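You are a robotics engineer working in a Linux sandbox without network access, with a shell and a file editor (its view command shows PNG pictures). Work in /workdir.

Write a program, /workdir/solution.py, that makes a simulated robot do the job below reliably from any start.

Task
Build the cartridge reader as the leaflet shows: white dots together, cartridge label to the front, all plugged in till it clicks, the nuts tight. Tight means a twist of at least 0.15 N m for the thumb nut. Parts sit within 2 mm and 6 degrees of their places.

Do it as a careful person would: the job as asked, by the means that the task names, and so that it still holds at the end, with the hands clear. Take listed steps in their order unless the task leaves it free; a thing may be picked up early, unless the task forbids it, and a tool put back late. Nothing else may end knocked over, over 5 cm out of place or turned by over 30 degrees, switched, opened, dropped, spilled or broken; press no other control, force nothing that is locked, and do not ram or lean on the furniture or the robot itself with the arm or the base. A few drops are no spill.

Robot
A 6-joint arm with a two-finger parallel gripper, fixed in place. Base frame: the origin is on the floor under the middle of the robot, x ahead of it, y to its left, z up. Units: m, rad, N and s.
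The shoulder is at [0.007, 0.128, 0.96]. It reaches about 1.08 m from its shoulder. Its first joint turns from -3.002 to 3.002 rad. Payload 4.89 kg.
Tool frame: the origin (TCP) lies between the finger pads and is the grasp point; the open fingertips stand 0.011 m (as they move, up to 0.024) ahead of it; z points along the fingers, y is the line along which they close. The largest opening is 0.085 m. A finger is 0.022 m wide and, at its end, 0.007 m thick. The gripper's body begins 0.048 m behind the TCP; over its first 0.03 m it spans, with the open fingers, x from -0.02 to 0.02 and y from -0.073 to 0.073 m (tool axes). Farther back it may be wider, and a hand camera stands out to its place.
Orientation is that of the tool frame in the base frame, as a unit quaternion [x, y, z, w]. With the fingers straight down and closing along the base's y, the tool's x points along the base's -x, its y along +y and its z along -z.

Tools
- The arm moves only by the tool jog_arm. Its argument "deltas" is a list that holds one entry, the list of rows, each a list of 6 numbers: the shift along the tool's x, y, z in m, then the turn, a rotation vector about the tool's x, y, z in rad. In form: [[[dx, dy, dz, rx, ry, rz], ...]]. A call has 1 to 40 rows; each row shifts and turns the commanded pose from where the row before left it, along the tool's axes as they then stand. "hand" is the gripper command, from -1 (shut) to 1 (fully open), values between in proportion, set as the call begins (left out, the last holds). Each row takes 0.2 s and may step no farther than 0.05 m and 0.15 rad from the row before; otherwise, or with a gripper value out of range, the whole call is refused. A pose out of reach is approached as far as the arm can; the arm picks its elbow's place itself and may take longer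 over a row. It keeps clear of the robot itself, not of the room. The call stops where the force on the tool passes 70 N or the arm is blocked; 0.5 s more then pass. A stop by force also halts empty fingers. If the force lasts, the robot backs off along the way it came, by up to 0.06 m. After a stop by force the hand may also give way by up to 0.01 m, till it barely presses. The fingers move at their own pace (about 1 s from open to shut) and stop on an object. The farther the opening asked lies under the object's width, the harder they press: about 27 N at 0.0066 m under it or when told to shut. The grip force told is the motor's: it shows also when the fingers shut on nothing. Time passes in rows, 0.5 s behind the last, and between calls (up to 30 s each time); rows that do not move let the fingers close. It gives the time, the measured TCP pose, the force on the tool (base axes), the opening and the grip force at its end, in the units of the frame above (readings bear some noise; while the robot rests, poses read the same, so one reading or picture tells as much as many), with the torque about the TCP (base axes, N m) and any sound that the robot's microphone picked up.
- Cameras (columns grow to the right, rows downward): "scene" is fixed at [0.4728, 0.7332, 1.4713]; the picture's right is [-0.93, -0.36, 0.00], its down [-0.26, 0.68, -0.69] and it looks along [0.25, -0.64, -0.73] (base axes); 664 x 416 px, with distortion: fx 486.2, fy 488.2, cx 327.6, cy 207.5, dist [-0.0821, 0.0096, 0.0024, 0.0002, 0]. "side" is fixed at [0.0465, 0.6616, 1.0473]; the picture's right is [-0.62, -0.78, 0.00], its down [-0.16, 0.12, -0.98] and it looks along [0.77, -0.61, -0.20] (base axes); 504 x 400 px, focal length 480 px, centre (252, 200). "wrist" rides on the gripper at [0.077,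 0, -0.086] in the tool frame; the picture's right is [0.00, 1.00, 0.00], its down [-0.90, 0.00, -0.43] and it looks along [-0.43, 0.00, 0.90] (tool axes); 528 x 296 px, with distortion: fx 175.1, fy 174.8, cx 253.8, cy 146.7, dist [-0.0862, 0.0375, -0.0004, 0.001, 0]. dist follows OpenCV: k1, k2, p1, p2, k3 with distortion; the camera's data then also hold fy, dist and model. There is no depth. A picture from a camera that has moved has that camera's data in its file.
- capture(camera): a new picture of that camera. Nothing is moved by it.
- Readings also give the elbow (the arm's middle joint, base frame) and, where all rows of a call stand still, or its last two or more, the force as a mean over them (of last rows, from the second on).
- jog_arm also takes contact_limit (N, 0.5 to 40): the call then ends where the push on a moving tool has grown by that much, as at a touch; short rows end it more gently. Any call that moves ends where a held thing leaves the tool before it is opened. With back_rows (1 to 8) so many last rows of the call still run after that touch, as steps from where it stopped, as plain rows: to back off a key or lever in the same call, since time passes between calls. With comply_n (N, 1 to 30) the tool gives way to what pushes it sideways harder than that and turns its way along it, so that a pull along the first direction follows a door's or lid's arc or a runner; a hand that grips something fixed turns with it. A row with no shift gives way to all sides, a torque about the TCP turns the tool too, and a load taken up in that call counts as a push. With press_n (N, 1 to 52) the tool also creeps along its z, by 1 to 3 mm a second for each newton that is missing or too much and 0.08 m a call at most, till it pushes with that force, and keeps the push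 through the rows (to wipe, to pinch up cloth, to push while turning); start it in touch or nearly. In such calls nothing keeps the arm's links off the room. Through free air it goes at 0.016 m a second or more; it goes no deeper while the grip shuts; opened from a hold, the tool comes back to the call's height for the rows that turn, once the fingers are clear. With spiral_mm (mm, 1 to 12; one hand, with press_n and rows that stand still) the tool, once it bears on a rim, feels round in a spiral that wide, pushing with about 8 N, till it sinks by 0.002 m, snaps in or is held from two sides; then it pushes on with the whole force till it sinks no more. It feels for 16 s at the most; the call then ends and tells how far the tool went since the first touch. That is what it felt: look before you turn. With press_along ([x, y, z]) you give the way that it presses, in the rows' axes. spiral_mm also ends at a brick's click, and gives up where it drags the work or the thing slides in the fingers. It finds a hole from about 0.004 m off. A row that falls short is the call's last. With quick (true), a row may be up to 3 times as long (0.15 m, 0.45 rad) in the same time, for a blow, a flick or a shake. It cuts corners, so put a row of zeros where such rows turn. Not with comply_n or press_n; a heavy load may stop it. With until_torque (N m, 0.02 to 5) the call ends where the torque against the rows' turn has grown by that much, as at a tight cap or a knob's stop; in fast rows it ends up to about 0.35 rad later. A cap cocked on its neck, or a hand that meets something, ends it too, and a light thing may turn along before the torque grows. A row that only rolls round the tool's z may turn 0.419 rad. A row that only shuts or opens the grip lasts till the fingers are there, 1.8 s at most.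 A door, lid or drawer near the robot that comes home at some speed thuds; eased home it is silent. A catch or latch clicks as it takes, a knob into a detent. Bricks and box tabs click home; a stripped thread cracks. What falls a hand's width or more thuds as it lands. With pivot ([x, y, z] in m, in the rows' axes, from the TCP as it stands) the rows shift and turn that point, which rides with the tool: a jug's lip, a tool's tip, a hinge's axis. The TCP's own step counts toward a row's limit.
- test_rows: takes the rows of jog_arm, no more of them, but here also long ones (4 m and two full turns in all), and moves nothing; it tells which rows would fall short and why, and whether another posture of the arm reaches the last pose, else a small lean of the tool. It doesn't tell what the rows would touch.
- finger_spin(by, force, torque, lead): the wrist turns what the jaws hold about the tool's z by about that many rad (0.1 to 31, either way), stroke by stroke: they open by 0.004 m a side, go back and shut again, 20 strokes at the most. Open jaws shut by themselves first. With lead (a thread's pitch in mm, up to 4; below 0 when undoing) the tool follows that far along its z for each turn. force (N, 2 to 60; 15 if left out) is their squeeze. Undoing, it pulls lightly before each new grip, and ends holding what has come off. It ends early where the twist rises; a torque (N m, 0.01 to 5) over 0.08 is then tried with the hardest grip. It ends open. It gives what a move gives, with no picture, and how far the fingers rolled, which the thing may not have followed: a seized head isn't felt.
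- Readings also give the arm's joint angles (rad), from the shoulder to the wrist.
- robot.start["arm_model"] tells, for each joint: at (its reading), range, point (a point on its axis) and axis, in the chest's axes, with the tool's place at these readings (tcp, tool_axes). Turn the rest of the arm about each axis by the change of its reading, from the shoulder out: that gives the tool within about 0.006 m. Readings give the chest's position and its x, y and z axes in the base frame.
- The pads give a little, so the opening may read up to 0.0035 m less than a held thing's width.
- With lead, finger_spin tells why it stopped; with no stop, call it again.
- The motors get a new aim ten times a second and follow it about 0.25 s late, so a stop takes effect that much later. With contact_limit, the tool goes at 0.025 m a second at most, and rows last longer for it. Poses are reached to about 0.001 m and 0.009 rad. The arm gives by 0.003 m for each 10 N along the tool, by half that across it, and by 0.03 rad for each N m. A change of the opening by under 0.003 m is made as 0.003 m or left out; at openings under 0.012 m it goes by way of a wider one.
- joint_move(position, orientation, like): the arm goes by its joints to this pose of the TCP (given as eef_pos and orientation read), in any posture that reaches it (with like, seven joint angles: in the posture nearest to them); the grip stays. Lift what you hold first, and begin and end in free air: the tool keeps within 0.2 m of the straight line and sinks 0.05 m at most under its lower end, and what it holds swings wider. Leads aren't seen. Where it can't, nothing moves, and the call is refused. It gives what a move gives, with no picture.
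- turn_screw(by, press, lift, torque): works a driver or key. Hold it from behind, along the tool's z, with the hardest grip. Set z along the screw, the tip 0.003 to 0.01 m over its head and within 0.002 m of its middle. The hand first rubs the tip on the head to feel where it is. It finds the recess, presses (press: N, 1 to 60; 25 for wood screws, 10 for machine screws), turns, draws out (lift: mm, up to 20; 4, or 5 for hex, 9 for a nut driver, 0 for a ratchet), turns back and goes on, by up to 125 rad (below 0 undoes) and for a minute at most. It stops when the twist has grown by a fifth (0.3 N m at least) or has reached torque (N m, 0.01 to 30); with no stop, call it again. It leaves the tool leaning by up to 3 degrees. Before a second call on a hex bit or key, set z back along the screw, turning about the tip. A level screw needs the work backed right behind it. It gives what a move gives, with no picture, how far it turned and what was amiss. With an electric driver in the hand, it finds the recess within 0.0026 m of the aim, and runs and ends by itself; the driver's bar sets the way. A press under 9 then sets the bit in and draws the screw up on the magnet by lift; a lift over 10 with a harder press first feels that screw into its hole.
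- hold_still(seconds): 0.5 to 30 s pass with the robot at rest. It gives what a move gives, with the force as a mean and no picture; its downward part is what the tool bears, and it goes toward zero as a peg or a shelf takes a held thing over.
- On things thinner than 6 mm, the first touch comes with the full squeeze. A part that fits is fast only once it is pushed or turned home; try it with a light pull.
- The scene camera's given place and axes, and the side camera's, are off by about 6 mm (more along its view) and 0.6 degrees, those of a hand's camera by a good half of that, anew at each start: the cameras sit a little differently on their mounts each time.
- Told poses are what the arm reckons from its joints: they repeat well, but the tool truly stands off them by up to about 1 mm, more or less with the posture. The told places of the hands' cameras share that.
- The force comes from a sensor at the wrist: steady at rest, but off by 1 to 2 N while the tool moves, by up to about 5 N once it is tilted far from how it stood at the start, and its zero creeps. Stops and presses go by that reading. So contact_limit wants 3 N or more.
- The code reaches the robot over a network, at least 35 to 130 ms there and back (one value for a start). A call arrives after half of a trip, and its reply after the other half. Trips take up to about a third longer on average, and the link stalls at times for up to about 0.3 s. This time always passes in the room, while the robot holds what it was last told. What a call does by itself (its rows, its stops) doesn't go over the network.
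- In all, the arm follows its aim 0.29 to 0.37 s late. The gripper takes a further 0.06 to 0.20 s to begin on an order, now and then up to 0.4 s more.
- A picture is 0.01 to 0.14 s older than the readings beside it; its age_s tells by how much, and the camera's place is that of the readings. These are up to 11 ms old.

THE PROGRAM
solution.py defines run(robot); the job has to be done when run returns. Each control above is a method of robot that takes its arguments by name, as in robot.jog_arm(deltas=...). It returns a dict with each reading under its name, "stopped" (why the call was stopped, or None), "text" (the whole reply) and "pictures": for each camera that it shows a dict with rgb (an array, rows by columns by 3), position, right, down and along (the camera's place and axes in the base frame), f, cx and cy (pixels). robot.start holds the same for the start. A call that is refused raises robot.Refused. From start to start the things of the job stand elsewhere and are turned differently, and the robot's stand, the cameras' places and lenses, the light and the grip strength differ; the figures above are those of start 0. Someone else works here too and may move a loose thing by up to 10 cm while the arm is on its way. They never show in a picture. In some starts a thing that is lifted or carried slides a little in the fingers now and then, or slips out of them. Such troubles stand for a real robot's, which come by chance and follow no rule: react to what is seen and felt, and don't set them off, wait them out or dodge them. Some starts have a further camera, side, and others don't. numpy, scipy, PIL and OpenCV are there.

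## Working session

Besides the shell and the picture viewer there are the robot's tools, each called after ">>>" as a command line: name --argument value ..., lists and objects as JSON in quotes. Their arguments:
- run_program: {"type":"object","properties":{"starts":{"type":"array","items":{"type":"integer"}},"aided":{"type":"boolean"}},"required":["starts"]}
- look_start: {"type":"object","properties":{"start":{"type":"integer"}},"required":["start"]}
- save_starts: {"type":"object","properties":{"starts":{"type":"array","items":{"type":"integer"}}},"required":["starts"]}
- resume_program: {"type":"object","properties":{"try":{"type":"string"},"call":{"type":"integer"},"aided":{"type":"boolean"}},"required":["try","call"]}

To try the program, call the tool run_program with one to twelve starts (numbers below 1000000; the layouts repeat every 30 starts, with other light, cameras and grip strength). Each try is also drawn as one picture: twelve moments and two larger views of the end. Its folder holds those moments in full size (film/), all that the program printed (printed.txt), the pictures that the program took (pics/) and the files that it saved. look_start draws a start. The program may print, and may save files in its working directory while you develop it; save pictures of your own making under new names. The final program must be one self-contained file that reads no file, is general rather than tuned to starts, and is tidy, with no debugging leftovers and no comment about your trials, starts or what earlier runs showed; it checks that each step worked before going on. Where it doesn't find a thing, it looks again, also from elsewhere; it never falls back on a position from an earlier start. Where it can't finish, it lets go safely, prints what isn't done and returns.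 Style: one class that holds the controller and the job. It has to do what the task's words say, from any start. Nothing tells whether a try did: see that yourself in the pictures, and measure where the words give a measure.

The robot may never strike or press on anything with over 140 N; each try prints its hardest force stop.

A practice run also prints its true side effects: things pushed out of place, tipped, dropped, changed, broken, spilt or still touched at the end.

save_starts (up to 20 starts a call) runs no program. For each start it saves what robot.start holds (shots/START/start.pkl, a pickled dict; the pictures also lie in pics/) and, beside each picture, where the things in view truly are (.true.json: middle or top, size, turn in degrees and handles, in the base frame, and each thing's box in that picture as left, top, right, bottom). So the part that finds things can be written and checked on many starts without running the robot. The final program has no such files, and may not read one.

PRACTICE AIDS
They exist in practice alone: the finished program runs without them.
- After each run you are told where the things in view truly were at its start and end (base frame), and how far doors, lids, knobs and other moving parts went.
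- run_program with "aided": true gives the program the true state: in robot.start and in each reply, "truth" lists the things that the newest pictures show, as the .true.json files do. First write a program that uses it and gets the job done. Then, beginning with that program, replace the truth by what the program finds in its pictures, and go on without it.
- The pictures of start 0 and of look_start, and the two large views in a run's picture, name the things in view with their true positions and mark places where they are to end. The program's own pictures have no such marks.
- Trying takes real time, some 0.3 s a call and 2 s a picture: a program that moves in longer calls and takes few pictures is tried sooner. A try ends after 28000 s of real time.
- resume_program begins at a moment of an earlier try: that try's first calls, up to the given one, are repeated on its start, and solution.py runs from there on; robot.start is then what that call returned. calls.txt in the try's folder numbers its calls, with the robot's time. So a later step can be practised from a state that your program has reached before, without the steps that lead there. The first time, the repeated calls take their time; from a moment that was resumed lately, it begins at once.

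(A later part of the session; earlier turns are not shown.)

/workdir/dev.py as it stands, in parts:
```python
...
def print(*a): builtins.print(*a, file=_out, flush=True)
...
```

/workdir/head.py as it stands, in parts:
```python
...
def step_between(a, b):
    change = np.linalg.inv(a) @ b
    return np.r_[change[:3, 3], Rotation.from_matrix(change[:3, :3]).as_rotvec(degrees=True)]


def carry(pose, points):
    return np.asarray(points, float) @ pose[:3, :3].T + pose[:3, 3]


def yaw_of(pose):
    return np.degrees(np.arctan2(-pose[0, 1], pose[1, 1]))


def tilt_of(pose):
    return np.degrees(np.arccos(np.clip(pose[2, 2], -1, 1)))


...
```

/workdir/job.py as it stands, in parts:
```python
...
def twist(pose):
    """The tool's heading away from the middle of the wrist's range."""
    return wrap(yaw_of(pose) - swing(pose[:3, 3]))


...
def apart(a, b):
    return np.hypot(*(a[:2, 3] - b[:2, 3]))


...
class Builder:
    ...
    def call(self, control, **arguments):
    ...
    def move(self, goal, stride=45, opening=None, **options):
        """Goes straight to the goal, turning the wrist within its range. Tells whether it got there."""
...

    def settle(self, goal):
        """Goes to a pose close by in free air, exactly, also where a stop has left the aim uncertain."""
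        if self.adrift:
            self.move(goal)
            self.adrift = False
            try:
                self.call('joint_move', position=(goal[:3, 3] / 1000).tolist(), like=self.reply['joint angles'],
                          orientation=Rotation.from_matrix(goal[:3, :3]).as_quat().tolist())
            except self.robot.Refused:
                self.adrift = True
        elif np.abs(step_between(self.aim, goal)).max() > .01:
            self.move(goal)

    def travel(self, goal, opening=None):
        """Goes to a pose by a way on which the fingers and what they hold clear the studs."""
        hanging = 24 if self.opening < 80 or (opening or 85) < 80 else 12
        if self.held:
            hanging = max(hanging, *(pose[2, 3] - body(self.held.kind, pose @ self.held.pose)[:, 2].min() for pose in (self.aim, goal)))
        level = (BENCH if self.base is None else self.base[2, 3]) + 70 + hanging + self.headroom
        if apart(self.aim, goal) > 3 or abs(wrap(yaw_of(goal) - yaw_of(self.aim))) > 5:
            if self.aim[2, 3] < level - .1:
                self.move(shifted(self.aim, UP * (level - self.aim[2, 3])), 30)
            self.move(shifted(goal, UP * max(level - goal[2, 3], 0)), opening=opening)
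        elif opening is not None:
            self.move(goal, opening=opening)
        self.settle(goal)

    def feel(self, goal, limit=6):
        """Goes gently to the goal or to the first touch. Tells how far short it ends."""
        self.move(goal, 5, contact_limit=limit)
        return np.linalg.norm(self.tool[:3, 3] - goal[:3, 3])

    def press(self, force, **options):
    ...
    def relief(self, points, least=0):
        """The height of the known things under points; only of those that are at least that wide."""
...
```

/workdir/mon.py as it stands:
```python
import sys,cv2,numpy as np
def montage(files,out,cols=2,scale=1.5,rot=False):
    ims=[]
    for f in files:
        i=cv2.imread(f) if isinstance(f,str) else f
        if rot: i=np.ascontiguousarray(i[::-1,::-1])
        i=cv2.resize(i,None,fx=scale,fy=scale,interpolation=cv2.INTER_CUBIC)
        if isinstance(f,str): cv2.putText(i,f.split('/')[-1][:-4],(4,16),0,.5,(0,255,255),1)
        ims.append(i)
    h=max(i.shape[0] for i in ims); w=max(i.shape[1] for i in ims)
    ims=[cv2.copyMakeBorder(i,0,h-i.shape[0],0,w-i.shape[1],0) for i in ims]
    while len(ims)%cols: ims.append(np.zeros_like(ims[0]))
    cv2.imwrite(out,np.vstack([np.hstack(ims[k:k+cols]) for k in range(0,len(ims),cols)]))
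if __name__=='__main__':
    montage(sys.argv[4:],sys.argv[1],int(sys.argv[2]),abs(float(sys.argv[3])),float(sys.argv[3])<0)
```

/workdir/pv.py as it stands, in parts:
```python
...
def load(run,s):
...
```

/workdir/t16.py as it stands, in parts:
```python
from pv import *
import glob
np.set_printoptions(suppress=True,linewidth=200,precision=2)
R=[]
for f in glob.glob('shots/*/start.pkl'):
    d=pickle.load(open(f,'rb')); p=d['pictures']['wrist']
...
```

```bash
cd /workdir; sed -n 420,900p job.py
```

```text
    def measure(self, kind, pose):
        """The exact pose of a part that the latest views show near a pose, or None."""
        if kind == 'board':
            return self.read_board(self.views, pose)
        if kind == 'cover':
            return read_rim(self.views, kind, pose, np.full(6, 5))
        solids, turn = MODELS[kind], 0 if kind in ROUND else 6
        pose = frame([*pose[:2, 3], self.relief(pose[:3, 3], 100)], yaw_of(pose))
        patches = patches_of(self.views, solids, pose)

        def best(starts, slack):
            return min((fit(patches, solids, start, slack) for start in starts), key=lambda result: result.misfit).pose

        if kind in PINS:
            starts = [shifted(rest, -8 * rest[:3, 2] * [1, 1, 0]) for rest in self.rests(kind, pose)]
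            return best(starts, (3, 3, .2, 0, 0, turn))
        starts = [pose]
        if kind == 'spacer':
            starts += [pose @ frame(UP * 9, yaw, 25) @ frame(UP * -9) for yaw in range(0, 360, 90)]
            starts += [pose @ frame(UP * 6.5, yaw, 90) @ frame(UP * -5) for yaw in range(0, 180, 45)]
        elif pose[2, 3] > self.mat[2, 3] + 1:
            starts += [pose @ frame(UP * rise) for rise in (4, 8, 12)]
        free = best(starts, (3, 3, 3, 15, 15, turn))
        self.note('free', kind, free)
        if tilt_of(free) > 7:
            return free
        top = UP * solids[-1][1]
        return best([frame(carry(free, top) - top, yaw_of(free))], (3, 3, 1, 0, 0, turn))

    def spot(self, kind, seat):
        """The pose of a part that the latest views show at its seat or just over it, or None."""
        if kind in PLATES:
            return self.measure(kind, seat)
        if kind in PINS:
            poses = [read_dot(self.views, kind, shifted(seat, UP * rise), (5, 5, 5, 0, 0, 0)) for rise in (0, 4)]
            return next((pose for pose in poses if pose is not None), None)
        score, pose = max((pair for rise in (0, 5) for pair in search(self.views, kind, seat[:3, 3] + UP * rise, (8, 8), False)),
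                          key=lambda pair: pair[0], default=(0, seat))
        self.note('score', kind, round(score, 2))
        if score < KINDS[kind].score * (.95 if kind == 'spacer' else .7):
            return None
        solids = [MODELS[kind][0], (disc(4), 9.8, 45)] if kind == 'spacer' else MODELS[kind]
        start = frame(pose[:3, 3], yaw_of(seat))
        return fit(patches_of(self.views, solids, start), solids, start, (3, 3, 3, 0, 0, 0)).pose

    def inspect(self, kind, place):
        """Looks at the work and follows the base. Tells the part's pose if it is at its place or just over it."""
        self.look_around(self.base[:3, 3], 112)
        self.track_base(self.done)
        pose = self.spot(kind, self.base @ frame(place))
        if pose is None:
            return None
        if kind in ('spacer', *PLATES):
            self.track_base([*self.done, (kind, place)])
        off = step_between(self.base @ frame(place), pose)
        self.note('sits', kind, pose, off[[0, 1, 2, 5]].round(1))
        return pose if np.hypot(*off[:2]) < 2.5 and abs(off[5]) < 6 else None

    def note(self, *what):
        pass

    # Handling

    def choose_grip(self, kind, part):
        """The grip for which the fingers have most room: the part's pose, the tool's, and whether it is a square one."""
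        width = width_of(kind, part)
        points, bare = room_map(self.views, frame(part[:3, 3]), 50, 'ground')
        own = np.abs(carry(np.linalg.inv(part), points)[..., :2]) < np.abs(corners(MODELS[kind][0])[:, :2]).max(0) + 5
        clutter = points[(cv2.morphologyEx(bare, cv2.MORPH_CLOSE, np.ones((3, 3), np.uint8)) == 0) & ~own.all(-1)]
        options, tip = [], tip_ahead(width)
        for pose, square in grips(kind, part, yaw_of(self.mat)):
            for offset, lean in product((0, 4, -4, 8, -8), (0, 14, -14) if kind in PINS else (0,)):
                tool = within_reach(square @ frame((offset, 0, tip), 0, lean) @ frame(UP * -tip), tip)
                sweep = finger_sweep(tool, width, width + 10)
                rise = max(0, (self.relief(sweep) + 1.2 - sweep[:, 2]).max())
                if kind in PLATES:
                    rise = max(0, KINDS[kind].tips[2] - carry(np.linalg.inv(part), sweep)[:, 2].min())
                low = sweep[sweep[:, 2] < sweep[:, 2].min() + 10]
                gap = np.linalg.norm(low[:, None, :2] - clutter[:, :2], axis=-1).min(initial=6)
                bumped = sum(apart(tool, bump) < 3 and abs(wrap(2 * (yaw_of(tool) - yaw_of(bump)))) < 50 for bump in self.bumps)
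                plain = np.allclose(tool, square) and rise < 1.5
                cost = 1.5 * rise + 2 * (not plain) + (abs(offset) + abs(lean)) / 10 - gap / 2 + 4 * bumped + abs(twist(tool)) / 100
                options.append((cost, pose, shifted(tool, UP * rise), plain))
        return min(options, key=lambda option: option[0])[1:]

    def close_on(self, kind, part, goal):
        """Brings the open fingers to the goal and shuts them on the part."""
        width = width_of(kind, part)
        self.travel(nudged(goal, [0, 0, -max(self.base[2, 3] + 94 - goal[2, 3], 30), 0, 0, 0]), width + 10)
        self.lost = part[:3, 3]
        if self.feel(goal) > 3:
            self.bumps.append(goal)
            self.move(nudged(self.aim, [0, 0, -20, 0, 0, 0]))
            raise Setback('the fingers met something')
        planned = np.linalg.inv(goal) @ part
        reached = step_between(planned, np.linalg.inv(self.tool) @ part)
        self.set_opening(0)
        self.note('gripped', kind, part, round(self.opening, 1), step_between(part @ grip_on(kind, 90), goal).round(0))
        self.held = SimpleNamespace(kind=kind, width=width, pose=nudged(planned, [0, *reached[1:3], 0, 0, 0]), seen=None)
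        if abs(self.opening - width) > 3:
            self.bumps.append(goal)
            raise Setback('the grip missed it')
        self.home = self.home if self.headroom and kind in PLATES else part
        self.lost, self.headroom = None, 0

    def grasp(self, kind, part):
        """Takes hold of a part that has just been measured. Tells whether the grip is a square one."""
        part, goal, square = self.choose_grip(kind, part)
        self.close_on(kind, part, goal)
        if kind in PLATES or tilt_of(part) > 45:
            return square
        self.held.seen = self.see_hold()
        off = np.full(6, np.inf) if self.held.seen is None else step_between(self.held.pose, self.held.seen)
        self.note('first', kind, off[:2].round(1), square)
        return square and abs(off[0]) < .9 and abs(off[1]) < 2 and abs(self.opening - self.held.width) < 1.5

    def lift(self, height):
        """Raises the held part. A plug that takes the board along is pushed down again."""
        start, board = self.tool, self.base @ frame(UP * 21.5)
        plugged = KINDS[self.held.kind].push and any(
            apart(start @ self.held.pose, self.base @ frame(place)) < 8 for kind, place in STEPS if kind == self.held.kind)
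        before = self.look() if plugged else None
        self.move(shifted(start, UP * height), 8)
        if plugged and came_along(before, self.look(), board):
            self.feel(start)
            self.push_home()
            raise Setback('it is jammed in its socket')

    def see_hold(self):
        """The held part's pose in the tool's frame, as the hand camera sees it, or None."""
        kind, view = self.held.kind, self.look()
        pose = view.tool @ self.held.pose
        if kind in PLATES:
            pose = read_rim([view], kind, pose, np.array([.5, 3, 3, 3, 2 if kind == 'board' else .5, .5]), 8)
            marks = board_marks(view, pose, 3) if kind == 'board' and pose is not None else []
            if marks:
                pose = adjust(marks, pose, np.array([.3, 1, .5, 1, .5, .5]))[0]
        elif kind in PINS:
            pose = read_dot([view], kind, pose, (5, 5, 0, 0, 0, 0))
        else:
            pose = fit(patches_of([view], MODELS[kind], pose), MODELS[kind], pose, (0, 2, 0, 0, 0, 0)).pose
        return None if pose is None else np.linalg.inv(view.tool) @ pose

    def free_spot(self, near, front_only):
        """A place on the mat with room around it."""
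        points, bare = room_map(self.views, frame([*near[:2], self.mat[2, 3]]), 180, 'mat')
        bare[np.abs(self.relief(points) - self.mat[2, 3]) > 1] = 0
        room = cv2.distanceTransform(np.pad(bare, 1), cv2.DIST_L2, 5)[1:-1, 1:-1] * 2
        worth = np.minimum(room, 36) - np.linalg.norm(points - near, axis=-1) / 25
        if front_only:
            worth -= np.maximum(carry(np.linalg.inv(self.mat), points)[..., 0] + 125, 0) / 2
        return points[np.unravel_index(worth.argmax(), worth.shape)]

    def put_down(self, goal):
        self.travel(shifted(goal, UP * 12))
        self.feel(shifted(goal, UP * -.5), 4)
        self.note('set down', self.held.kind, goal @ self.held.pose)
        self.lost = carry(goal @ self.held.pose, waist(self.held.kind))
        self.let_go()

    def put_back(self):
        self.put_down(self.home @ np.linalg.inv(self.held.pose))

    def put_at(self, spot, tool):
        """Puts the held part down on a spot, with the hand turned like tool."""
        kind, part = self.held.kind, tool @ self.held.pose
        lowest = np.r_[body(kind, part), finger_sweep(tool, self.opening, self.opening)][:, 2].min()
        self.put_down(shifted(tool, spot - [*carry(part, waist(kind))[:2], lowest]))

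    def relocate(self):
        """Stands the held part on a free, flat place on the mat."""
        held, spot = self.held.pose, self.free_spot(self.tool[:3, 3], False)
        if self.held.kind in ROUND:
            lean = np.degrees(np.arctan2(held[0, 2], -held[2, 2]))
            self.put_at(spot, hand_pose(spot, swing(spot), np.clip(lean, -15, 15)))
        else:
            self.put_at(spot, frame(spot, yaw_of(self.aim @ held)) @ np.linalg.inv(held))

    def stand_up(self):
        """Turns the held part from its side or head upright, a quarter at a time, where the hand has room to lean."""
        kind, tilt = self.held.kind, 90 * round(tilt_of(self.home) / 90)
        near = carry(self.mat, [-125, 200, 0])
        self.travel(hand_pose(near + [70, 0, 140], swing(near)))
        self.views = [self.look()]
        spot = self.free_spot(near, True)
        heading = swing(spot) + (150 if swing(spot) > 0 else -150)
        self.put_at(spot, tipped(kind, spot, heading, tilt) @ np.linalg.inv(self.held.pose))
        for tilt in range(tilt, 0, -90):
            part = tipped(kind, spot, heading, tilt)
            part = shifted(part, UP * (spot[2] - body(kind, part)[:, 2].min()))
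            width, turn = width_of(kind, part), 90 if kind not in ROUND else 80 if tilt > 90 else 70
            aside = 4 * (kind in ROUND and tilt == 90)
            goal = hand_pose(carry(part, waist(kind)), heading, 60 - turn) @ frame((aside, 0, 3 - tip_ahead(width)))
            self.close_on(kind, part, shifted(goal, UP * max(spot[2] + 1 - finger_sweep(goal, width, width)[:, 2].min(), 0)))
            self.lift(30)
            self.put_at(spot, hand_pose(spot, heading, 60))

    def fetch(self, kind):
        """Takes a part of that kind so that it sits square in the fingers."""
        for tries in range(6):
            rough = self.locate(kind)
            self.standing.pop(kind, None)
            part = self.measure(kind, rough)
            if part is None:
                self.lost = rough[:3, 3]
                continue
            self.note('found', kind, part)
            if kind != 'cartridge':
                self.standing.update(('cartridge', pose) for pose in self.sightings(self.views, 'cartridge', part[:3, 3], (90, 90))[:1])
            square = self.grasp(kind, part)
            self.lift(15)
            flat = all(tilt_of(pose) < 1 for pose in [part] + (self.rests(kind, part) if kind in PINS else []))
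            if kind not in PLATES and tilt_of(part) > 45:
                self.stand_up()
            elif kind in BULKY or (square or tries > 2) and flat and part[2, 3] < self.mat[2, 3] + 3:
                return
            else:
                self.relocate()
        raise Setback("it couldn't be taken squarely")

    def seated(self, seat):
        """The tool's pose with the held part in its seat."""
        if self.held.kind in ROUND:
            seat = frame(seat[:3, 3], yaw_of(self.aim @ self.held.pose) - twist(self.aim) * (apart(self.aim, seat) > 10))
        return seat @ np.linalg.inv(self.held.pose)

    def bring(self, seat):
        """Holds the part just over its seat's mouth and looks how it sits in the fingers."""
        kind, goal = self.held.kind, self.seated(seat)
        if kind in PLATES and apart(self.aim, goal) > 20:
            self.travel(frame(self.base[:3, 3] + UP * (75 + self.held.pose[2, 3])) @ shifted(self.aim, -self.aim[:3, 3]))
        self.travel(shifted(goal, UP * (KINDS[kind].depth + 9)))
        seen = self.see_hold()
        self.note('slide', kind, seen is not None and step_between(self.held.pose, seen).round(1))
        if kind in PLATES:
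            self.held.pose, slid = self.held.pose if seen is None else seen, seen is None
        else:
            before = [pose for pose in (self.held.pose, self.held.seen) if pose is not None]
            slid = seen is not None and all(np.abs(step_between(pose, seen)).max() > KINDS[kind].play for pose in before)
        if slid and self.slides < 3:
            self.slides += 1
            self.put_back()
            raise Setback('it sits askew in the fingers')

    def height_over(self, goal):
        return self.tool[2, 3] - goal[2, 3]

    def slide_on(self, goal):
        """Lowers the held part over its stud or studs. Tells whether it is down, or for a nut, down to the thread."""
        kind = self.held.kind
        down = 6.5 if kind == 'nut' else 3
        for force in (8, 11, 14, 17):
            self.feel(shifted(goal, UP * -1), 4)
            self.note('touch', kind, self.height_over(goal))
            if self.height_over(goal) > down:
                self.press(force)
                self.note('plain', kind, step_between(goal, self.tool).round(1))
            if self.height_over(goal) > KINDS[kind].depth - 3.5:
                self.press(8, spiral_mm=4 if kind in ROUND else 3)
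                self.note('spiral', kind, step_between(goal, self.tool).round(1))
            if self.height_over(goal) <= down:
                return True
            if self.height_over(goal) > KINDS[kind].depth - 3.5 and force > 8:
                break
            goal = shifted(self.tool, UP * -self.height_over(goal))
        return False

    def plug_in(self, goal):
        """Tries the held part around its seat with light pushes and pushes it home. Tells whether it went in."""
        kind = KINDS[self.held.kind]
        hover = kind.depth + 4
        for across, along in PROBES:
            aim = goal @ frame((along, across, 0))
            self.settle(shifted(aim, UP * hover))
            self.feel(aim, 4)
            touch = self.height_over(goal)
            self.note('touch', self.held.kind, step_between(goal, self.tool).round(1))
            self.press(13)
            self.note('pressed', self.held.kind, step_between(goal, self.tool).round(1))
            if self.clicked() or self.height_over(goal) < max(kind.bite, min(touch, kind.bite + 4) - 2.4):
                self.push_home()
                return True
            hover = self.height_over(goal) + 4
            self.move(shifted(self.tool, UP * 4))
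        return False

    def clicked(self):
        return self.told.rfind('snap') > self.told.rfind('pop')

    def push_home(self):
        """Pushes the held plug till it clicks. Tells whether it did."""
        for more in (0, 6, 10):
            if not self.clicked():
                self.press(KINDS[self.held.kind].push + more)
        return self.clicked()

    def insert(self, seat):
        """Puts the held part into its seat, or back where it came from unless it hangs on the studs."""
        kind = KINDS[self.held.kind]
        self.bring(seat)
        goal = self.seated(seat)
        self.settle(shifted(goal, UP * (kind.depth + 4)))
        if not (self.plug_in if kind.push else self.slide_on)(goal):
            if kind.push or self.height_over(goal) > kind.depth - 7:
                self.lift(max(kind.depth + 9 - self.height_over(goal), 10))
                self.put_back()
            raise Setback("it wouldn't go into its place")

    def reseat(self, kind, part, seat):
        """Takes hold of a part that rests over its seat and brings it home, or else takes a plug away again."""
        self.grasp(kind, part)
        if not KINDS[kind].push:
            self.slide_on(self.seated(seat))
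        elif not self.push_home():
            self.lift(KINDS[kind].depth + 9)
            self.relocate()

    def tighten(self):
        self.held = None
        for _ in range(6):
            if 'rose to the torque' not in self.told:
                self.call('finger_spin', by=31, lead=.8, torque=.22)
        self.move(shifted(self.aim, UP * 35), 12)

    # The job

    def install(self, kind, place):
        """Puts a part of that kind in its place, makes it fast and checks it."""
        resting, self.lost, self.bumps, self.slides = None, None, [], 0
        for _ in range(10):
            self.told = ''
            try:
                if resting is None:
                    self.fetch(kind)
                    self.insert(self.base @ frame(place))
                else:
                    self.reseat(kind, resting, self.base @ frame(place))
                if kind == 'nut':
                    self.tighten()
            except Setback as setback:
                print(f'Another try at the {kind}: {setback}.')
            self.let_go()
            resting = self.inspect(kind, place)
            if self.accept(kind, np.inf if resting is None else self.standing_off(kind, place, resting)):
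                self.done.append((kind, place))
                self.note('done', kind, self.base @ frame(place))
                return
            if self.lost is None:
                self.lost = carry(self.base, place)
        raise Unfinished(f"the {kind} couldn't be put in its place")

    def standing_off(self, kind, place, pose):
        """How far a part stands over its seat."""
        return abs(pose[2, 3] - self.base[2, 3] - place[2]) + max(tilt_of(pose) - .5, 0) * 2 * (kind in PLATES)

    def accept(self, kind, height):
        """Whether a part is home, by what was heard and felt and by its height over its seat."""
        if KINDS[kind].push:
            return self.clicked()
        if kind == 'nut':
            return 'rose to the torque' in self.told and height < 1.2
        return height < 2

    def prepare(self):
        self.find_base()
        self.survey()
        self.calibrate()
        self.measure_base()
        self.list_standing()

    def build(self):
        try:
            self.prepare()
            for kind, place in STEPS:
                self.install(kind, place)
        except Unfinished as trouble:
            print(f'Stopped: {trouble}. Not in place:', ', '.join(kind for kind, _ in STEPS[len(self.done):]))
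        self.move(shifted(self.aim, UP * 80))


def run(robot):
    Builder(robot).build()
```

```bash
cd /workdir; cat dev.py mk.sh sum.sh sh.sh pv.py
```

```text
import builtins, pickle, time as _time, traceback
_out = open('out.txt', 'w')
def print(*a): builtins.print(*a, file=_out, flush=True)
NAMES = dict(spacer='spacer', board='board', chip='chip', display='display', controller='controller', cover='cover', nut='nut', knob='knob', cartridge='cartridge')
HALF = dict(spacer=5, board=26.6, chip=4, display=6, controller=6.3, cover=17, nut=6, knob=7.5, cartridge=29)
PLAIN = ('mean force', 'time', 'eef_pos', 'orientation', 'ft_force', 'wrist_torque', 'width', 'grip_force', 'joint angles', 'elbow', 'chest position', 'chest axes', "joints allow a turn about the tool's z of")
class Dev(Builder):
    truth = None; calls = 0; shots = 0
    def call(self, control, **a):
        self.calls += 1
        try: return super().call(control, **a)
        finally:
            r = self.reply
            x = [t[:70] for t in r['text'].split('\n') if t.split(':')[0] not in PLAIN]
            if x or 'press_n' in a: print('    %.0f #%d' % (r['time'], self.calls), control[:6], {k: v for k, v in a.items() if k not in ('deltas', 'press_along', 'like', 'position', 'orientation')}, self.tool[:3, 3].round(1), r['ft_force'], r['wrist_torque'], 'w%.1f' % self.opening, x)
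    def look(self):
        self.calls += 1
        o = self.robot.capture(camera='wrist'); p = o['pictures']['wrist']; self.truth = o.get('truth')
        self.gaps.append(np.array(p['position']) * 1000 - (self.tool @ MOUNT)[:3, 3]); gap = np.mean(self.gaps, 0)
        with open('log.pkl', 'ab') as f:
            pickle.dump(dict(p, gap=gap, mat=self.mat, rgb=cv2.imencode('.png', p['rgb'])[1], tool=self.tool, opening=self.opening, eye=self.eye.copy(), gains=self.gains, truth=self.truth, call=self.calls, time=self.reply['time'], held=self.held and (self.held.kind, self.held.pose), base=self.base, done=list(self.done)), f)
        self.shots += 1
        return make_view(p, gap, self.opening, self.eye, self.gains)
    def note(self, tag, kind, *what):
        text = []
        for w in what:
            if isinstance(w, np.ndarray) and w.shape == (4, 4):
                m = carry(w, [-40 * (kind == 'cover'), 0, HALF[kind]])
                text.append('%s yaw %.1f tilt %.1f' % (m.round(1), yaw_of(w), tilt_of(w)))
                T = [t for t in self.truth or [] if NAMES[kind] in t['name']]
                if T:
                    t = min(T, key=lambda t: np.linalg.norm(np.array(t['centre']) * 1000 - m))
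                    text.append('| err %s yaw %.0f true tilt %s' % ((m - np.array(t['centre']) * 1000).round(1), 0 if kind in ROUND else wrap(yaw_of(w) - t['yaw'] - 90), t['tilt']))
            else: text.append(np.round(w, 1) if isinstance(w, float) else w)
        print('%.0f p%d' % (self.reply['time'], self.shots - 1), tag, kind, *text)
    def survey(self):
        print('%.0f p%d survey' % (self.reply['time'], self.shots)); super().survey()
    def accept(self, kind, height):
        ok = super().accept(kind, height) or SKIP_SPIN and kind == 'nut' and height < 7
        T = [t for t in self.truth or [] if NAMES[kind] in t['name']]
        if not ok:
            print('   NOT ACCEPTED', round(height, 1), [(carry(np.linalg.inv(self.base), np.array(t['centre']) * 1000).round(0), t['yaw'], t['tilt']) for t in T])
        return ok
    def tighten(self):
        if not SKIP_SPIN: return super().tighten()
    def build(self):
        np.set_printoptions(suppress=True, linewidth=200)
        first = 0
        if RESUME:
            state = pickle.load(open('/workdir/runs/%s/state%d.pkl' % RESUME, 'rb')); first = RESUME[1]
            self.__dict__.update(state); self.calls = state['calls']; self.overview = [make_view(*a[:3], self.eye, self.gains) for a in self.overview]
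        try:
            for k, step in enumerate([self.prepare] + [lambda a=a: self.install(*a) for a in STEPS]):
                if k < first: continue
                if k > LAST:
                    if EXTRA: globals()[EXTRA](self)
                    break
                state = {a: b for a, b in self.__dict__.items() if a not in ('robot', 'views', 'reply', 'overview')}
                state['overview'] = [(dict(rgb=np.uint8(np.round(v.rgb / self.gains)), right=v.told[:3, 0], down=v.told[:3, 1], along=v.told[:3, 2], position=v.told[:3, 3] / 1000, f=v.focal[0], fy=v.focal[1], cx=v.centre[0], cy=v.centre[1], dist=v.dist), 0, v.opening) for v in self.overview]
                pickle.dump(state, open('state%d.pkl' % k, 'wb'))
                print('== step', k, 'after call', self.calls, 'time %.0f cpu %.0f' % (self.reply['time'], _time.process_time()))
                step()
                if k == 0: print('eye', self.eye.round(2), 'base', self.base[:3, 3].round(1), 'yaw %.2f' % yaw_of(self.base), list(self.standing))
            print('FINISHED')
        except Unfinished as trouble: print(f'Not finished: {trouble}.')
        except Exception: print(traceback.format_exc())
        self.held = None
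        self.move(shifted(self.aim, UP * 80))
def run(robot): Dev(robot).build()


def tumble(b, kind, quarters, looks=True):
    """Fault injection: lays an upright part over by quarter turns in the workshop, and photographs each state."""
    b.lost, b.bumps = None, []
    b.fetch(kind)
    near = carry(b.mat, [-125, 200, 0])
    b.travel(hand_pose(near + [70, 0, 140], swing(near))); b.views = [b.look()]
    spot = b.free_spot(near, True); heading = swing(spot) + (150 if swing(spot) > 0 else -150)
    print('spot', carry(np.linalg.inv(b.mat), spot).round(), heading)
    b.put_at(spot, tipped(kind, spot, heading, 0) @ np.linalg.inv(b.held.pose) if kind not in ROUND else hand_pose(spot, heading))
    for q in range(quarters):
        part = tipped(kind, spot, heading, -90 * q)
        part = shifted(part, UP * (spot[2] - body(kind, part)[:, 2].min()))
        if kind == 'cartridge':
            b.move(shifted(b.aim, UP * 30)); b.travel(hand_pose(spot + UP * 110, heading), 0)
            b.move(hand_pose(spot + UP * 75 + frame(yaw=heading)[:3, 0] * -25, heading))
            b.move(hand_pose(spot + UP * 75 + frame(yaw=heading)[:3, 0] * 5, heading), 5)
        else:
            width = KINDS[kind].width
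            goal = hand_pose(carry(part, waist(kind)), heading, -25) @ frame((0, 0, 3 - tip_ahead(width)))
            b.close_on(kind, part, shifted(goal, UP * max(spot[2] + 1 - finger_sweep(goal, width, width)[:, 2].min(), 0)))
            b.lift(30); b.put_at(spot, hand_pose(spot, heading, 62))
        b.look_around(spot)
        print('STATE p%d' % (b.shots - 1), kind, [(t['centre'], t['yaw'], t['tilt']) for t in b.truth or [] if kind in t['name'] and np.hypot(*(np.array(t['centre'][:2]) * 1000 - spot[:2])) < 70])
    part = tipped(kind, spot, heading, -90 * quarters)
    if kind == 'cartridge':
        t = [t for t in b.truth if t['name'] == 'game cartridge'][0]
        part = tipped(kind, np.array(t['centre']) * 1000 + frame(yaw=heading)[:3, 0] * 2.7, heading, -90)
    return shifted(part, UP * (spot[2] - body(kind, part)[:, 2].min()))


def mechanics(b):
    for kind, quarters in (('nut', 2), ('knob', 2), ('cartridge', 1)):
        try:
            part = tumble(b, kind, quarters)
            b.grasp(kind, part); b.lift(15); b.stand_up()
            spot = b.lost
            b.look_around(spot)
            print('AFTER p%d' % (b.shots - 1), kind, [(t['centre'], t['yaw'], t['tilt']) for t in b.truth or [] if kind in t['name'] and np.hypot(*(np.array(t['centre'][:2]) * 1000 - spot[:2])) < 70])
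        except Setback as s:
            print('SETBACK', s); b.let_go()
#!/bin/bash
# ./mk.sh            -> final program;  ./mk.sh "LAST=6;SKIP_SPIN=1;RESUME=('019_start1',3)" -> dev build
cd /workdir; cat head.py job.py > main.py
if [ -z "$1" ]; then cp main.py solution.py; else (cat main.py dev.py; echo "LAST=99;LENIENT=0;SKIP_SPIN=0;RESUME=None;EXTRA=None;$1") > solution.py; fi
python -c "import ast;ast.parse(open('solution.py').read())"
#!/bin/bash
for d in $(ls -d runs/$1_start* | sort -t t -k3 -n); do echo "== ${d#*start}: down $(grep -c 'set down' $d/out.txt) surv $(grep -c survey $d/out.txt) spir $(grep -c ' spiral ' $d/out.txt) $(grep -E 'Another try|NOT ACC|FINISHED|Not fin|Traceback|pop' $d/out.txt | sed -E 's/Another try at the //; s/ *NOT ACCEPTED ([^ ]*).*/NA \1/; s/.*pop.*/POP/' | cut -c1-60 | tr '\n' '|')"; done
#!/bin/bash
# compact log view: sh.sh run start [from] [to]
sed -e "s/stopped in row [0-9]*: the force on the tool changed by as much as was aske/TOUCH/; s/stopped in row [0-9]*: it sank and bears again, or is held from two sides; /SANK/; s/the tool went since the first touch/went/; s/jog_ar //; s/'contact_limit'/lim/; s/'press_n'/P/; s/'spiral_mm'/sp/; s/  */ /g" runs/$1_start$2/out.txt | cut -c1-230 | sed -n "${3:-1},${4:-\$}p"
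import pickle,sys,cv2,numpy as np
from mon import montage
from main import *
def load(run,s):
    L=[]
    with open(f'runs/{run}_start{s}/log.pkl','rb') as f:
        while True:
            try: L.append(pickle.load(f))
            except EOFError: break
    if int(run)<=21:
        d=np.mean([np.array(p['position'])*1000-carry(p['tool'],[76.8,0,-86]) for p in L],0)
        for p in L: p['position']=np.array(p['position'])-d/1000
        for p in L:
            if p['base'] is not None: p['base']=shifted(p['base'],-d)
    return L
def view(p,eye=None):
    return make_view(dict(p,rgb=cv2.imdecode(p['rgb'],1)),p.get('gap',0),p['opening'],p['eye'] if eye is None else eye,p['gains'])
def bgr(a): return np.clip(a[...,::-1],0,255).astype(np.uint8)
def crop(p,at=None,r=60,k=3):
    v=view(p); c=project(v,carry(v.tool,[0,0,24]) if at is None else at)
    return cv2.resize(cv2.getRectSubPix(bgr(v.rgb),(2*r,2*r),tuple(map(float,c))),None,fx=k,fy=k,interpolation=cv2.INTER_CUBIC)[::-1,::-1].copy()
def label(im,t): cv2.putText(im,str(t),(4,16),0,.55,(0,255,255),2); return im
if __name__=='__main__':
    L=load(sys.argv[1],sys.argv[2]); r=int(sys.argv[3]); idx=[int(a) for a in sys.argv[4:]]
    ims=[label(crop(L[i],r=r,k=360/2/r) if r else bgr(view(L[i]).rgb)[::-1,::-1].copy(),i) for i in idx]
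    montage(ims,'v/a.png',4 if r else 3,1)
```

>>> resume_program --try "028_start19" --call 468 --aided true

```text
start 19: the program ran to its end; ended at 851 s after 131 calls; force stops 0; side effects: none; picture: runs/030_start19/film.png
truly, at the start (base frame, m): spacer middle [0.495, 0.251, 0.749], turned -119.0 degrees; spacer middle [0.527, 0.169, 0.749], turned -95.0 degrees; spacer middle [0.595, 0.296, 0.749], turned 99.0 degrees; spacer middle [0.479, 0.084, 0.749], turned 158.0 degrees; reader board middle [0.71, 0.322, 0.771], turned -42.0 degrees; clear cover middle [0.7, -0.129, 0.761], turned -90.0 degrees; memory chip middle [0.593, 0.222, 0.748], turned 44.0 degrees; memory chip middle [0.475, 0.156, 0.746], turned -71.0 degrees; controller module middle [0.47, 0.335, 0.75], turned 49.0 degrees; display module middle [0.525, 0.311, 0.75], turned -90.0 degrees; thumb nut middle [0.585, -0.054, 0.75], turned -90.0 degrees; thumb nut middle [0.585, -0.109, 0.75], turned -90.0 degrees; thumb nut middle [0.528, -0.044, 0.75], turned 6.0 degrees; thumb nut middle [0.525, -0.109, 0.75], turned -90.0 degrees; menu knob middle [0.501, -0.147, 0.751], turned -176.0 degrees; game cartridge middle [0.585, -0.176, 0.773], turned -90.0 degrees
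truly, at the end (base frame, m): spacer middle [0.584, 0.011, 0.759], turned -119.0 degrees; spacer middle [0.688, 0.011, 0.759], turned -100.0 degrees; spacer middle [0.688, 0.161, 0.759], turned 98.0 degrees; reader board middle [0.636, 0.085, 0.784], turned -90.0 degrees; clear cover middle [0.636, 0.086, 0.783], turned -90.0 degrees; memory chip middle [0.644, 0.127, 0.77], turned -90.0 degrees; memory chip middle [0.608, 0.127, 0.77], turned -90.0 degrees; controller module middle [0.644, 0.075, 0.775], turned -90.0 degrees; display module middle [0.606, 0.075, 0.774], turned -90.0 degrees; thumb nut middle [0.585, -0.054, 0.75], turned -90.0 degrees; thumb nut middle [0.718, -0.039, 0.75], turned 140.0 degrees; thumb nut middle [0.528, -0.044, 0.75], turned 6.0 degrees; thumb nut middle [0.525, -0.109, 0.75], turned -90.0 degrees; menu knob middle [0.501, -0.147, 0.751], turned -176.0 degrees; game cartridge middle [0.585, -0.176, 0.773], turned -90.0 degrees; reader base middle [0.635, 0.086, 0.772], turned -90.0 degrees
```

```bash
cd /workdir; ./sh.sh 030 19; cat runs/030_start19/printed.txt | tail -20
```

```text
655 p149 free nut [ 584.9 -108. 749.2] yaw -0.2 tilt 8.8 | err [-0.1 1. -0.8] yaw 0 true tilt 0
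655 p149 found nut [ 584.9 -108. 749.2] yaw -0.2 tilt 8.8 | err [-0.1 1. -0.8] yaw 0 true tilt 0
665 p149 gripped nut [ 584.9 -108. 749.2] yaw 12.5 tilt 8.8 | err [-0.1 1. -0.8] yaw 0 true tilt 0 20.4 [ -3. -0. -1. -14. 0. -179.]
665 p150 first nut [ 0. -0.4] True
 674 #486 {lim: 4} [622.2 -90.8 770.6] [0.5, -0.1, 0.1] [-0.02, 0.01, 0.0] w20.4 ['TOUCH']
674 p150 set down nut [624.9 -92.4 749.4] yaw 67.3 tilt 0.0 | err [39.9 16.6 -0.6] yaw 0 true tilt 1
690 p154 free nut [625.9 -91.6 749.4] yaw -0.2 tilt 8.6 | err [-0.1 1.4 -0.6] yaw 0 true tilt 0
690 p154 found nut [625.9 -91.6 749.4] yaw -0.2 tilt 8.6 | err [-0.1 1.4 -0.6] yaw 0 true tilt 0
699 p154 gripped nut [625.9 -91.6 749.4] yaw 14.0 tilt 8.6 | err [-0.1 1.4 -0.6] yaw 0 true tilt 0 20.8 [ -3. 0. -1. -14. 0. -179.]
699 p155 first nut [ 0. -0.3] True
708 p155 set down nut [626. -49.6 749.4] yaw 71.5 tilt 0.0 | err [41. 4.4 -0.6] yaw 0 true tilt 0
723 p159 free nut [627.2 -49.2 749.4] yaw -0.4 tilt 9.8 | err [-0.8 0.8 -0.6] yaw 0 true tilt 0
723 p159 found nut [627.2 -49.2 749.4] yaw -0.4 tilt 9.8 | err [-0.8 0.8 -0.6] yaw 0 true tilt 0
735 p159 gripped nut [627.2 -49.2 749.4] yaw 20.0 tilt 9.8 | err [-0.8 0.8 -0.6] yaw 0 true tilt 0 20.8 [ -3. -0. -1. -15. 0. -179.]
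735 p160 first nut [-0. -0.3] True
743 p160 set down nut [669.5 -49.5 749.4] yaw 72.8 tilt 0.0 | err [41.5 0.5 -0.6] yaw 0 true tilt 0
759 p164 free nut [671.7 -49.1 749.6] yaw -0.2 tilt 8.5 | err [-0.3 0.9 -0.4] yaw 0 true tilt 0
759 p164 found nut [671.7 -49.1 749.6] yaw -0.2 tilt 8.5 | err [-0.3 0.9 -0.4] yaw 0 true tilt 0
771 p164 gripped nut [671.7 -49.1 749.6] yaw 15.5 tilt 8.5 | err [-0.3 0.9 -0.4] yaw 0 true tilt 0 20.4 [ -3. 0. -1. 13. -0. 180.]
771 p165 first nut [-0. -0.1] True
779 p165 set down nut [713.7 -37.3 749.4] yaw 75.0 tilt 0.0 | err [40.7 12.7 -0.6] yaw 0 true tilt 1
796 p169 free nut [717.4 -37.4 749.5] yaw -0.2 tilt 9.9 | err [-0.6 1.6 -0.5] yaw 0 true tilt 0
796 p169 found nut [717.4 -37.4 749.5] yaw -0.2 tilt 9.9 | err [-0.6 1.6 -0.5] yaw 0 true tilt 0
SETBACK the fingers met something
819 p173 free knob [ 500.8 -146.7 751.3] yaw -0.0 tilt 3.4 | err [-0.2 0.3 0.3] yaw 0 true tilt 0
819 p173 found knob [ 500.8 -146.9 751.2] yaw -0.0 tilt 0.0 | err [-0.2 0.1 0.2] yaw 0 true tilt 0
SETBACK the fingers met something
842 p177 free cartridge [ 584.5 -175.3 771.9] yaw 0.1 tilt 1.8 | err [-0.5 0.7 -1.1] yaw 0 true tilt 0
842 p177 found cartridge [ 585. -175.7 772. ] yaw 0.2 tilt 0.0 | err [-0. 0.3 -1. ] yaw 0 true tilt 0
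SETBACK the fingers met something
FINISHED
```

```bash
cd /workdir; ls runs/030_start19 | head -20; tail -n +560 runs/030_start19/calls.txt | cut -c1-220; grep -n "nut" runs/028_start19/out.txt | head -30 | cut -c1-200
```

```text
calls.txt
film
film.png
log.pkl
out.txt
pics
printed.txt
solution.py
560 790.2 s capture
561 792.0 s jog_arm
562 792.0 s capture
563 793.8 s jog_arm
564 793.9 s capture
565 795.6 s jog_arm
566 795.7 s capture
567 797.0 s jog_arm
568 802.9 s jog_arm
569 806.6 s jog_arm
570 807.8 s jog_arm
571 809.3 s jog_arm
572 812.6 s jog_arm
573 813.7 s jog_arm
574 813.8 s capture
575 815.5 s jog_arm
576 815.6 s capture
577 817.3 s jog_arm
578 817.4 s capture
579 819.1 s jog_arm
580 819.2 s capture
581 820.6 s jog_arm
582 825.0 s jog_arm
583 828.5 s jog_arm
584 829.6 s jog_arm
585 831.4 s jog_arm
586 835.7 s jog_arm
587 836.8 s jog_arm
588 836.9 s capture
589 838.6 s jog_arm
590 838.7 s capture
591 840.4 s jog_arm
592 840.5 s capture
593 842.2 s jog_arm
594 842.3 s capture
595 843.7 s jog_arm
596 846.6 s jog_arm
597 848.9 s jog_arm
598 850.1 s jog_arm
599 851.4 s jog_arm
146:656 p149 free nut [ 584.8 -108.   749.2] yaw -0.2 tilt 8.9 | err [-0.2  1.  -0.8] yaw 0 true tilt 0
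147:656 p149 found nut [ 584.8 -108.   749.2] yaw -0.2 tilt 8.9 | err [-0.2  1.  -0.8] yaw 0 true tilt 0
148:670 p149 gripped nut [ 584.8 -108.   749.2] yaw 12.0 tilt 8.9 | err [-0.2  1.  -0.8] yaw 0 true tilt 0 True 20.4 [-3. -0.  2. -0.  9.  0.]
149:670 p150 first nut [0.  0.8]
151:680 p150 set down nut [ 627.5 -109.2  749.4] yaw -114.2 tilt 0.0 | err [41.5 -0.2 -0.6] yaw 0 true tilt 1
152:696 p154 free nut [ 626.3 -109.6  749.3] yaw -0.1 tilt 9.0 | err [-0.7  1.4 -0.7] yaw 0 true tilt 0
153:696 p154 found nut [ 626.3 -109.6  749.3] yaw -0.1 tilt 9.0 | err [-0.7  1.4 -0.7] yaw 0 true tilt 0
154:704 p154 gripped nut [ 626.3 -109.6  749.3] yaw 7.5 tilt 9.0 | err [-0.7  1.4 -0.7] yaw 0 true tilt 0 True 20.8 [-3.  0.  2.  0.  9.  0.]
155:704 p155 first nut [0.  0.5]
156:714 p155 set down nut [626.3 -67.3 749.4] yaw -110.3 tilt 0.0 | err [ 41.3 -13.3  -0.6] yaw 0 true tilt 0
157:729 p159 free nut [625.1 -64.3 749.6] yaw -0.3 tilt 10.0 | err [ 0.1  1.7 -0.4] yaw 0 true tilt 0
158:729 p159 found nut [625.1 -64.3 749.6] yaw -0.3 tilt 10.0 | err [ 0.1  1.7 -0.4] yaw 0 true tilt 0
159:736 p159 gripped nut [625.1 -64.3 749.6] yaw 13.0 tilt 10.0 | err [ 0.1  1.7 -0.4] yaw 0 true tilt 0 True 20.4 [-3.  0.  2.  0. 10.  0.]
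160:736 p160 first nut [0.  0.2]
161:746 p160 set down nut [656.8 -35.6 749.4] yaw -106.3 tilt 0.0 | err [30.8 30.4 -0.6] yaw 0 true tilt 1
162:762 p164 free nut [654.1 -34.1 749.3] yaw 0.0 tilt 2.9 | err [ 0.1  0.9 -0.7] yaw 0 true tilt 0
163:762 p164 found nut [654.  -34.4 749.3] yaw 0.0 tilt 0.0 | err [ 0.   0.6 -0.7] yaw 0 true tilt 0
164:775 p164 gripped nut [654.  -34.4 749.3] yaw -164.9 tilt 0.0 | err [ 0.   0.6 -0.7] yaw 0 true tilt 0 True 19.6 [0. 0. 0. 0. 0. 0.]
165:775 p165 first nut [-0.   0.6]
166:782 p166 slide nut [ 0.   0.4 -0.  -0.  -0.   0. ]
168:784 p166 touch nut 5.1
170:799 p170 score nut 0.9
171:799 p170 sits nut [686.5 161.6 800.7] yaw 0.4 tilt 0.0 | err [-0.5  0.6 -0.3] yaw 0 true tilt 0 [ 0.4 -0.2  5.3  0. ]
172:799 p170 done nut [686.1 161.8 795.4] yaw 0.4 tilt 0.0 | err [-0.9  0.8 -5.6] yaw 0 true tilt 0
174:806 p174 free nut [527.9 -43.  749.5] yaw -0.1 tilt 8.6 | err [-0.1  1.  -0.5] yaw 0 true tilt 0
175:806 p174 found nut [527.9 -43.  749.5] yaw -0.1 tilt 8.6 | err [-0.1  1.  -0.5] yaw 0 true tilt 0
176:820 p174 gripped nut [527.9 -43.  749.5] yaw 8.8 tilt 8.6 | err [-0.1  1.  -0.5] yaw 0 true tilt 0 True 20.8 [-3. -0.  2. -0.  9.  0.]
177:820 p175 first nut [-0.   0.6]
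178:830 p175 set down nut [565.3 -93.3 749.8] yaw -115.5 tilt 0.0 | err [40.3 15.7 -0.2] yaw 0 true tilt 0
179:846 p179 free nut [563.6 -92.1 749.6] yaw -0.1 tilt 7.8 | err [-0.4  0.9 -0.4] yaw 0 true tilt 0
```

```bash
cd /workdir; export OPENBLAS_NUM_THREADS=1; cat > t31.py <<'E'
from pv import *
np.set_printoptions(suppress=True,linewidth=200)
L=load('030','19')
for i,p in enumerate(L): print(i+146,p['call'],p['tool'][:3,3].round(1),round(yaw_of(p['tool']),1),round(tilt_of(p['tool']),2),p['base'][2,3].round(1), round(twist(p['tool']),1))
E
python t31.py
```

```text
146 470 [ 585.2 -109.6  826. ] 109.0 179.89 743.4 135.1
147 472 [ 585.1 -109.4  825.8] 18.9 179.89 743.4 45.0
148 474 [ 585.1 -109.4  825.8] -71.3 179.74 743.4 -45.2
149 476 [ 585.1 -109.3  825.8] -161.4 179.77 743.4 -135.2
150 481 [ 585.  -108.5  770.4] -77.5 179.84 743.4 -51.5
151 493 [625.2 -92.5 825.1] 112.2 179.84 743.4 134.9
152 495 [625.2 -92.5 825.1] 22.3 179.89 743.4 45.0
153 497 [625.2 -92.4 825. ] -67.7 179.84 743.4 -45.0
154 499 [625.2 -92.4 825. ] -157.6 179.74 743.4 -134.9
155 504 [626.2 -91.7 771.9] -76.1 179.84 743.4 -53.5
156 515 [625.8 -50.  826.7] -153.7 179.77 743.4 -135.1
157 517 [626.2 -49.6 826.7] -63.5 179.84 743.4 -45.0
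158 519 [626.  -49.6 826.1] 26.5 179.77 743.4 45.0
159 521 [626.1 -49.7 826.1] 116.7 179.74 743.4 135.2
160 526 [627.7 -49.5 772.7] -70.0 179.84 743.4 -51.6
161 537 [669.5 -49.3 826.8] -152.5 179.77 743.4 -135.3
162 539 [670.  -49.6 827. ] -62.3 179.68 743.4 -45.1
163 541 [670.  -49.5 827. ] 27.7 179.74 743.4 44.8
164 543 [670.  -49.5 827. ] 117.7 179.64 743.4 134.9
165 548 [672.9 -49.2 773.1] -74.5 179.84 743.4 -57.4
166 560 [714.7 -37.6 828.1] -150.0 179.84 743.4 -135.0
167 562 [714.7 -37.6 828.3] -60.2 179.89 743.4 -45.2
168 564 [714.7 -37.7 828.3] 29.9 179.89 743.4 44.9
169 566 [714.7 -37.6 828.2] 120.0 179.77 743.4 135.0
170 574 [ 501.4 -148.1  828.6] -170.2 179.74 743.4 -135.1
171 576 [ 501.3 -147.9  828.5] -80.4 179.74 743.4 -45.3
172 578 [ 501.4 -147.9  828.6] 9.8 179.89 743.4 44.9
173 580 [ 501.3 -147.8  828.6] 99.8 179.77 743.4 134.9
174 588 [ 586.3 -175.5  828.6] 102.3 179.84 743.4 134.7
175 590 [ 586.2 -175.4  828.6] 12.4 179.84 743.4 44.7
176 592 [ 586.1 -175.5  828.7] -77.4 179.74 743.4 -45.1
177 594 [ 586.1 -175.5  828.7] -167.6 179.77 743.4 -135.3
```

```bash
cd /workdir; python - <<'E'
s=open('job.py').read()
old=s[s.index('    def settle(self, goal):'):s.index('    def travel(')]
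new='''    def settle(self, goal):
        """Goes to a pose close by in free air, exactly, also where a touch has left the aim uncertain."""
        if np.abs(step_between(self.aim, goal)).max() > .01:
            self.move(goal)
        if self.adrift or np.abs(step_between(goal, self.tool)).max() > 1.2:
            self.adrift = False
            try:
                self.call('joint_move', position=(goal[:3, 3] / 1000).tolist(), like=self.reply['joint angles'],
                          orientation=Rotation.from_matrix(goal[:3, :3]).as_quat().tolist())
            except self.robot.Refused:
                self.adrift = True

'''
s=s.replace(old,new)
s=s.replace('''        self.move(goal, 5, contact_limit=limit)
        return''','''        self.move(goal, 5, contact_limit=limit)
        self.adrift = True
        return''')
s=s.replace('''        if tilt_of(free) > 7:
            return free''','''        uneven = np.ptp(self.relief(carry(pose, [(x, y, 0) for x, y in product(np.arange(-12, 13, 3), repeat=2)]))) > 1
        if tilt_of(free) > (7 if uneven else 18):
            return free''')
open('job.py','w').write(s)
d=open('dev.py').read()
d=d.replace("""            state = pickle.load(open('/workdir/runs/%s/state%d.pkl' % RESUME, 'rb')); first = RESUME[1]
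""","""            import glob
            states = [pickle.load(open(f, 'rb')) for f in glob.glob('/workdir/runs/%s*/state%d.pkl' % RESUME)]
            state = min(states, key=lambda s: apart(s['aim'], self.tool)); first = RESUME[1]; del states
""")
open('dev.py','w').write(d)
E
./mk.sh "LAST=10;RESUME=('028_start',11);EXTRA='mechanics'"
```

```text
(no output)
```

>>> resume_program --try "028_start19" --call 468 --aided true

```text
start 19: the program ran to its end; ended at 1132 s after 316 calls; force stops 0; side effects: none; picture: runs/031_start19/film.png
truly, at the start (base frame, m): spacer middle [0.495, 0.251, 0.749], turned -119.0 degrees; spacer middle [0.527, 0.169, 0.749], turned -95.0 degrees; spacer middle [0.595, 0.296, 0.749], turned 99.0 degrees; spacer middle [0.479, 0.084, 0.749], turned 158.0 degrees; reader board middle [0.71, 0.322, 0.771], turned -42.0 degrees; clear cover middle [0.7, -0.129, 0.761], turned -90.0 degrees; memory chip middle [0.593, 0.222, 0.748], turned 44.0 degrees; memory chip middle [0.475, 0.156, 0.746], turned -71.0 degrees; controller module middle [0.47, 0.335, 0.75], turned 49.0 degrees; display module middle [0.525, 0.311, 0.75], turned -90.0 degrees; thumb nut middle [0.585, -0.054, 0.75], turned -90.0 degrees; thumb nut middle [0.585, -0.109, 0.75], turned -90.0 degrees; thumb nut middle [0.528, -0.044, 0.75], turned 6.0 degrees; thumb nut middle [0.525, -0.109, 0.75], turned -90.0 degrees; menu knob middle [0.501, -0.147, 0.751], turned -176.0 degrees; game cartridge middle [0.585, -0.176, 0.773], turned -90.0 degrees
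truly, at the end (base frame, m): reader board middle [0.636, 0.085, 0.784], turned -90.0 degrees; clear cover middle [0.636, 0.086, 0.783], turned -90.0 degrees; memory chip middle [0.644, 0.127, 0.77], turned -90.0 degrees; memory chip middle [0.608, 0.127, 0.77], turned -90.0 degrees; controller module middle [0.644, 0.075, 0.775], turned -90.0 degrees; display module middle [0.606, 0.075, 0.774], turned -90.0 degrees; thumb nut middle [0.585, -0.054, 0.75], turned -90.0 degrees; thumb nut middle [0.507, 0.286, 0.75], turned 9.0 degrees; thumb nut middle [0.528, -0.044, 0.75], turned 7.0 degrees; thumb nut middle [0.525, -0.109, 0.75], turned -90.0 degrees; menu knob middle [0.506, 0.241, 0.751], turned -136.0 degrees; game cartridge middle [0.477, 0.205, 0.748], turned 66.0 degrees; reader kit mat middle [0.625, 0.086, 0.746], turned -90.0 degrees; reader base middle [0.635, 0.086, 0.772], turned -90.0 degrees
```

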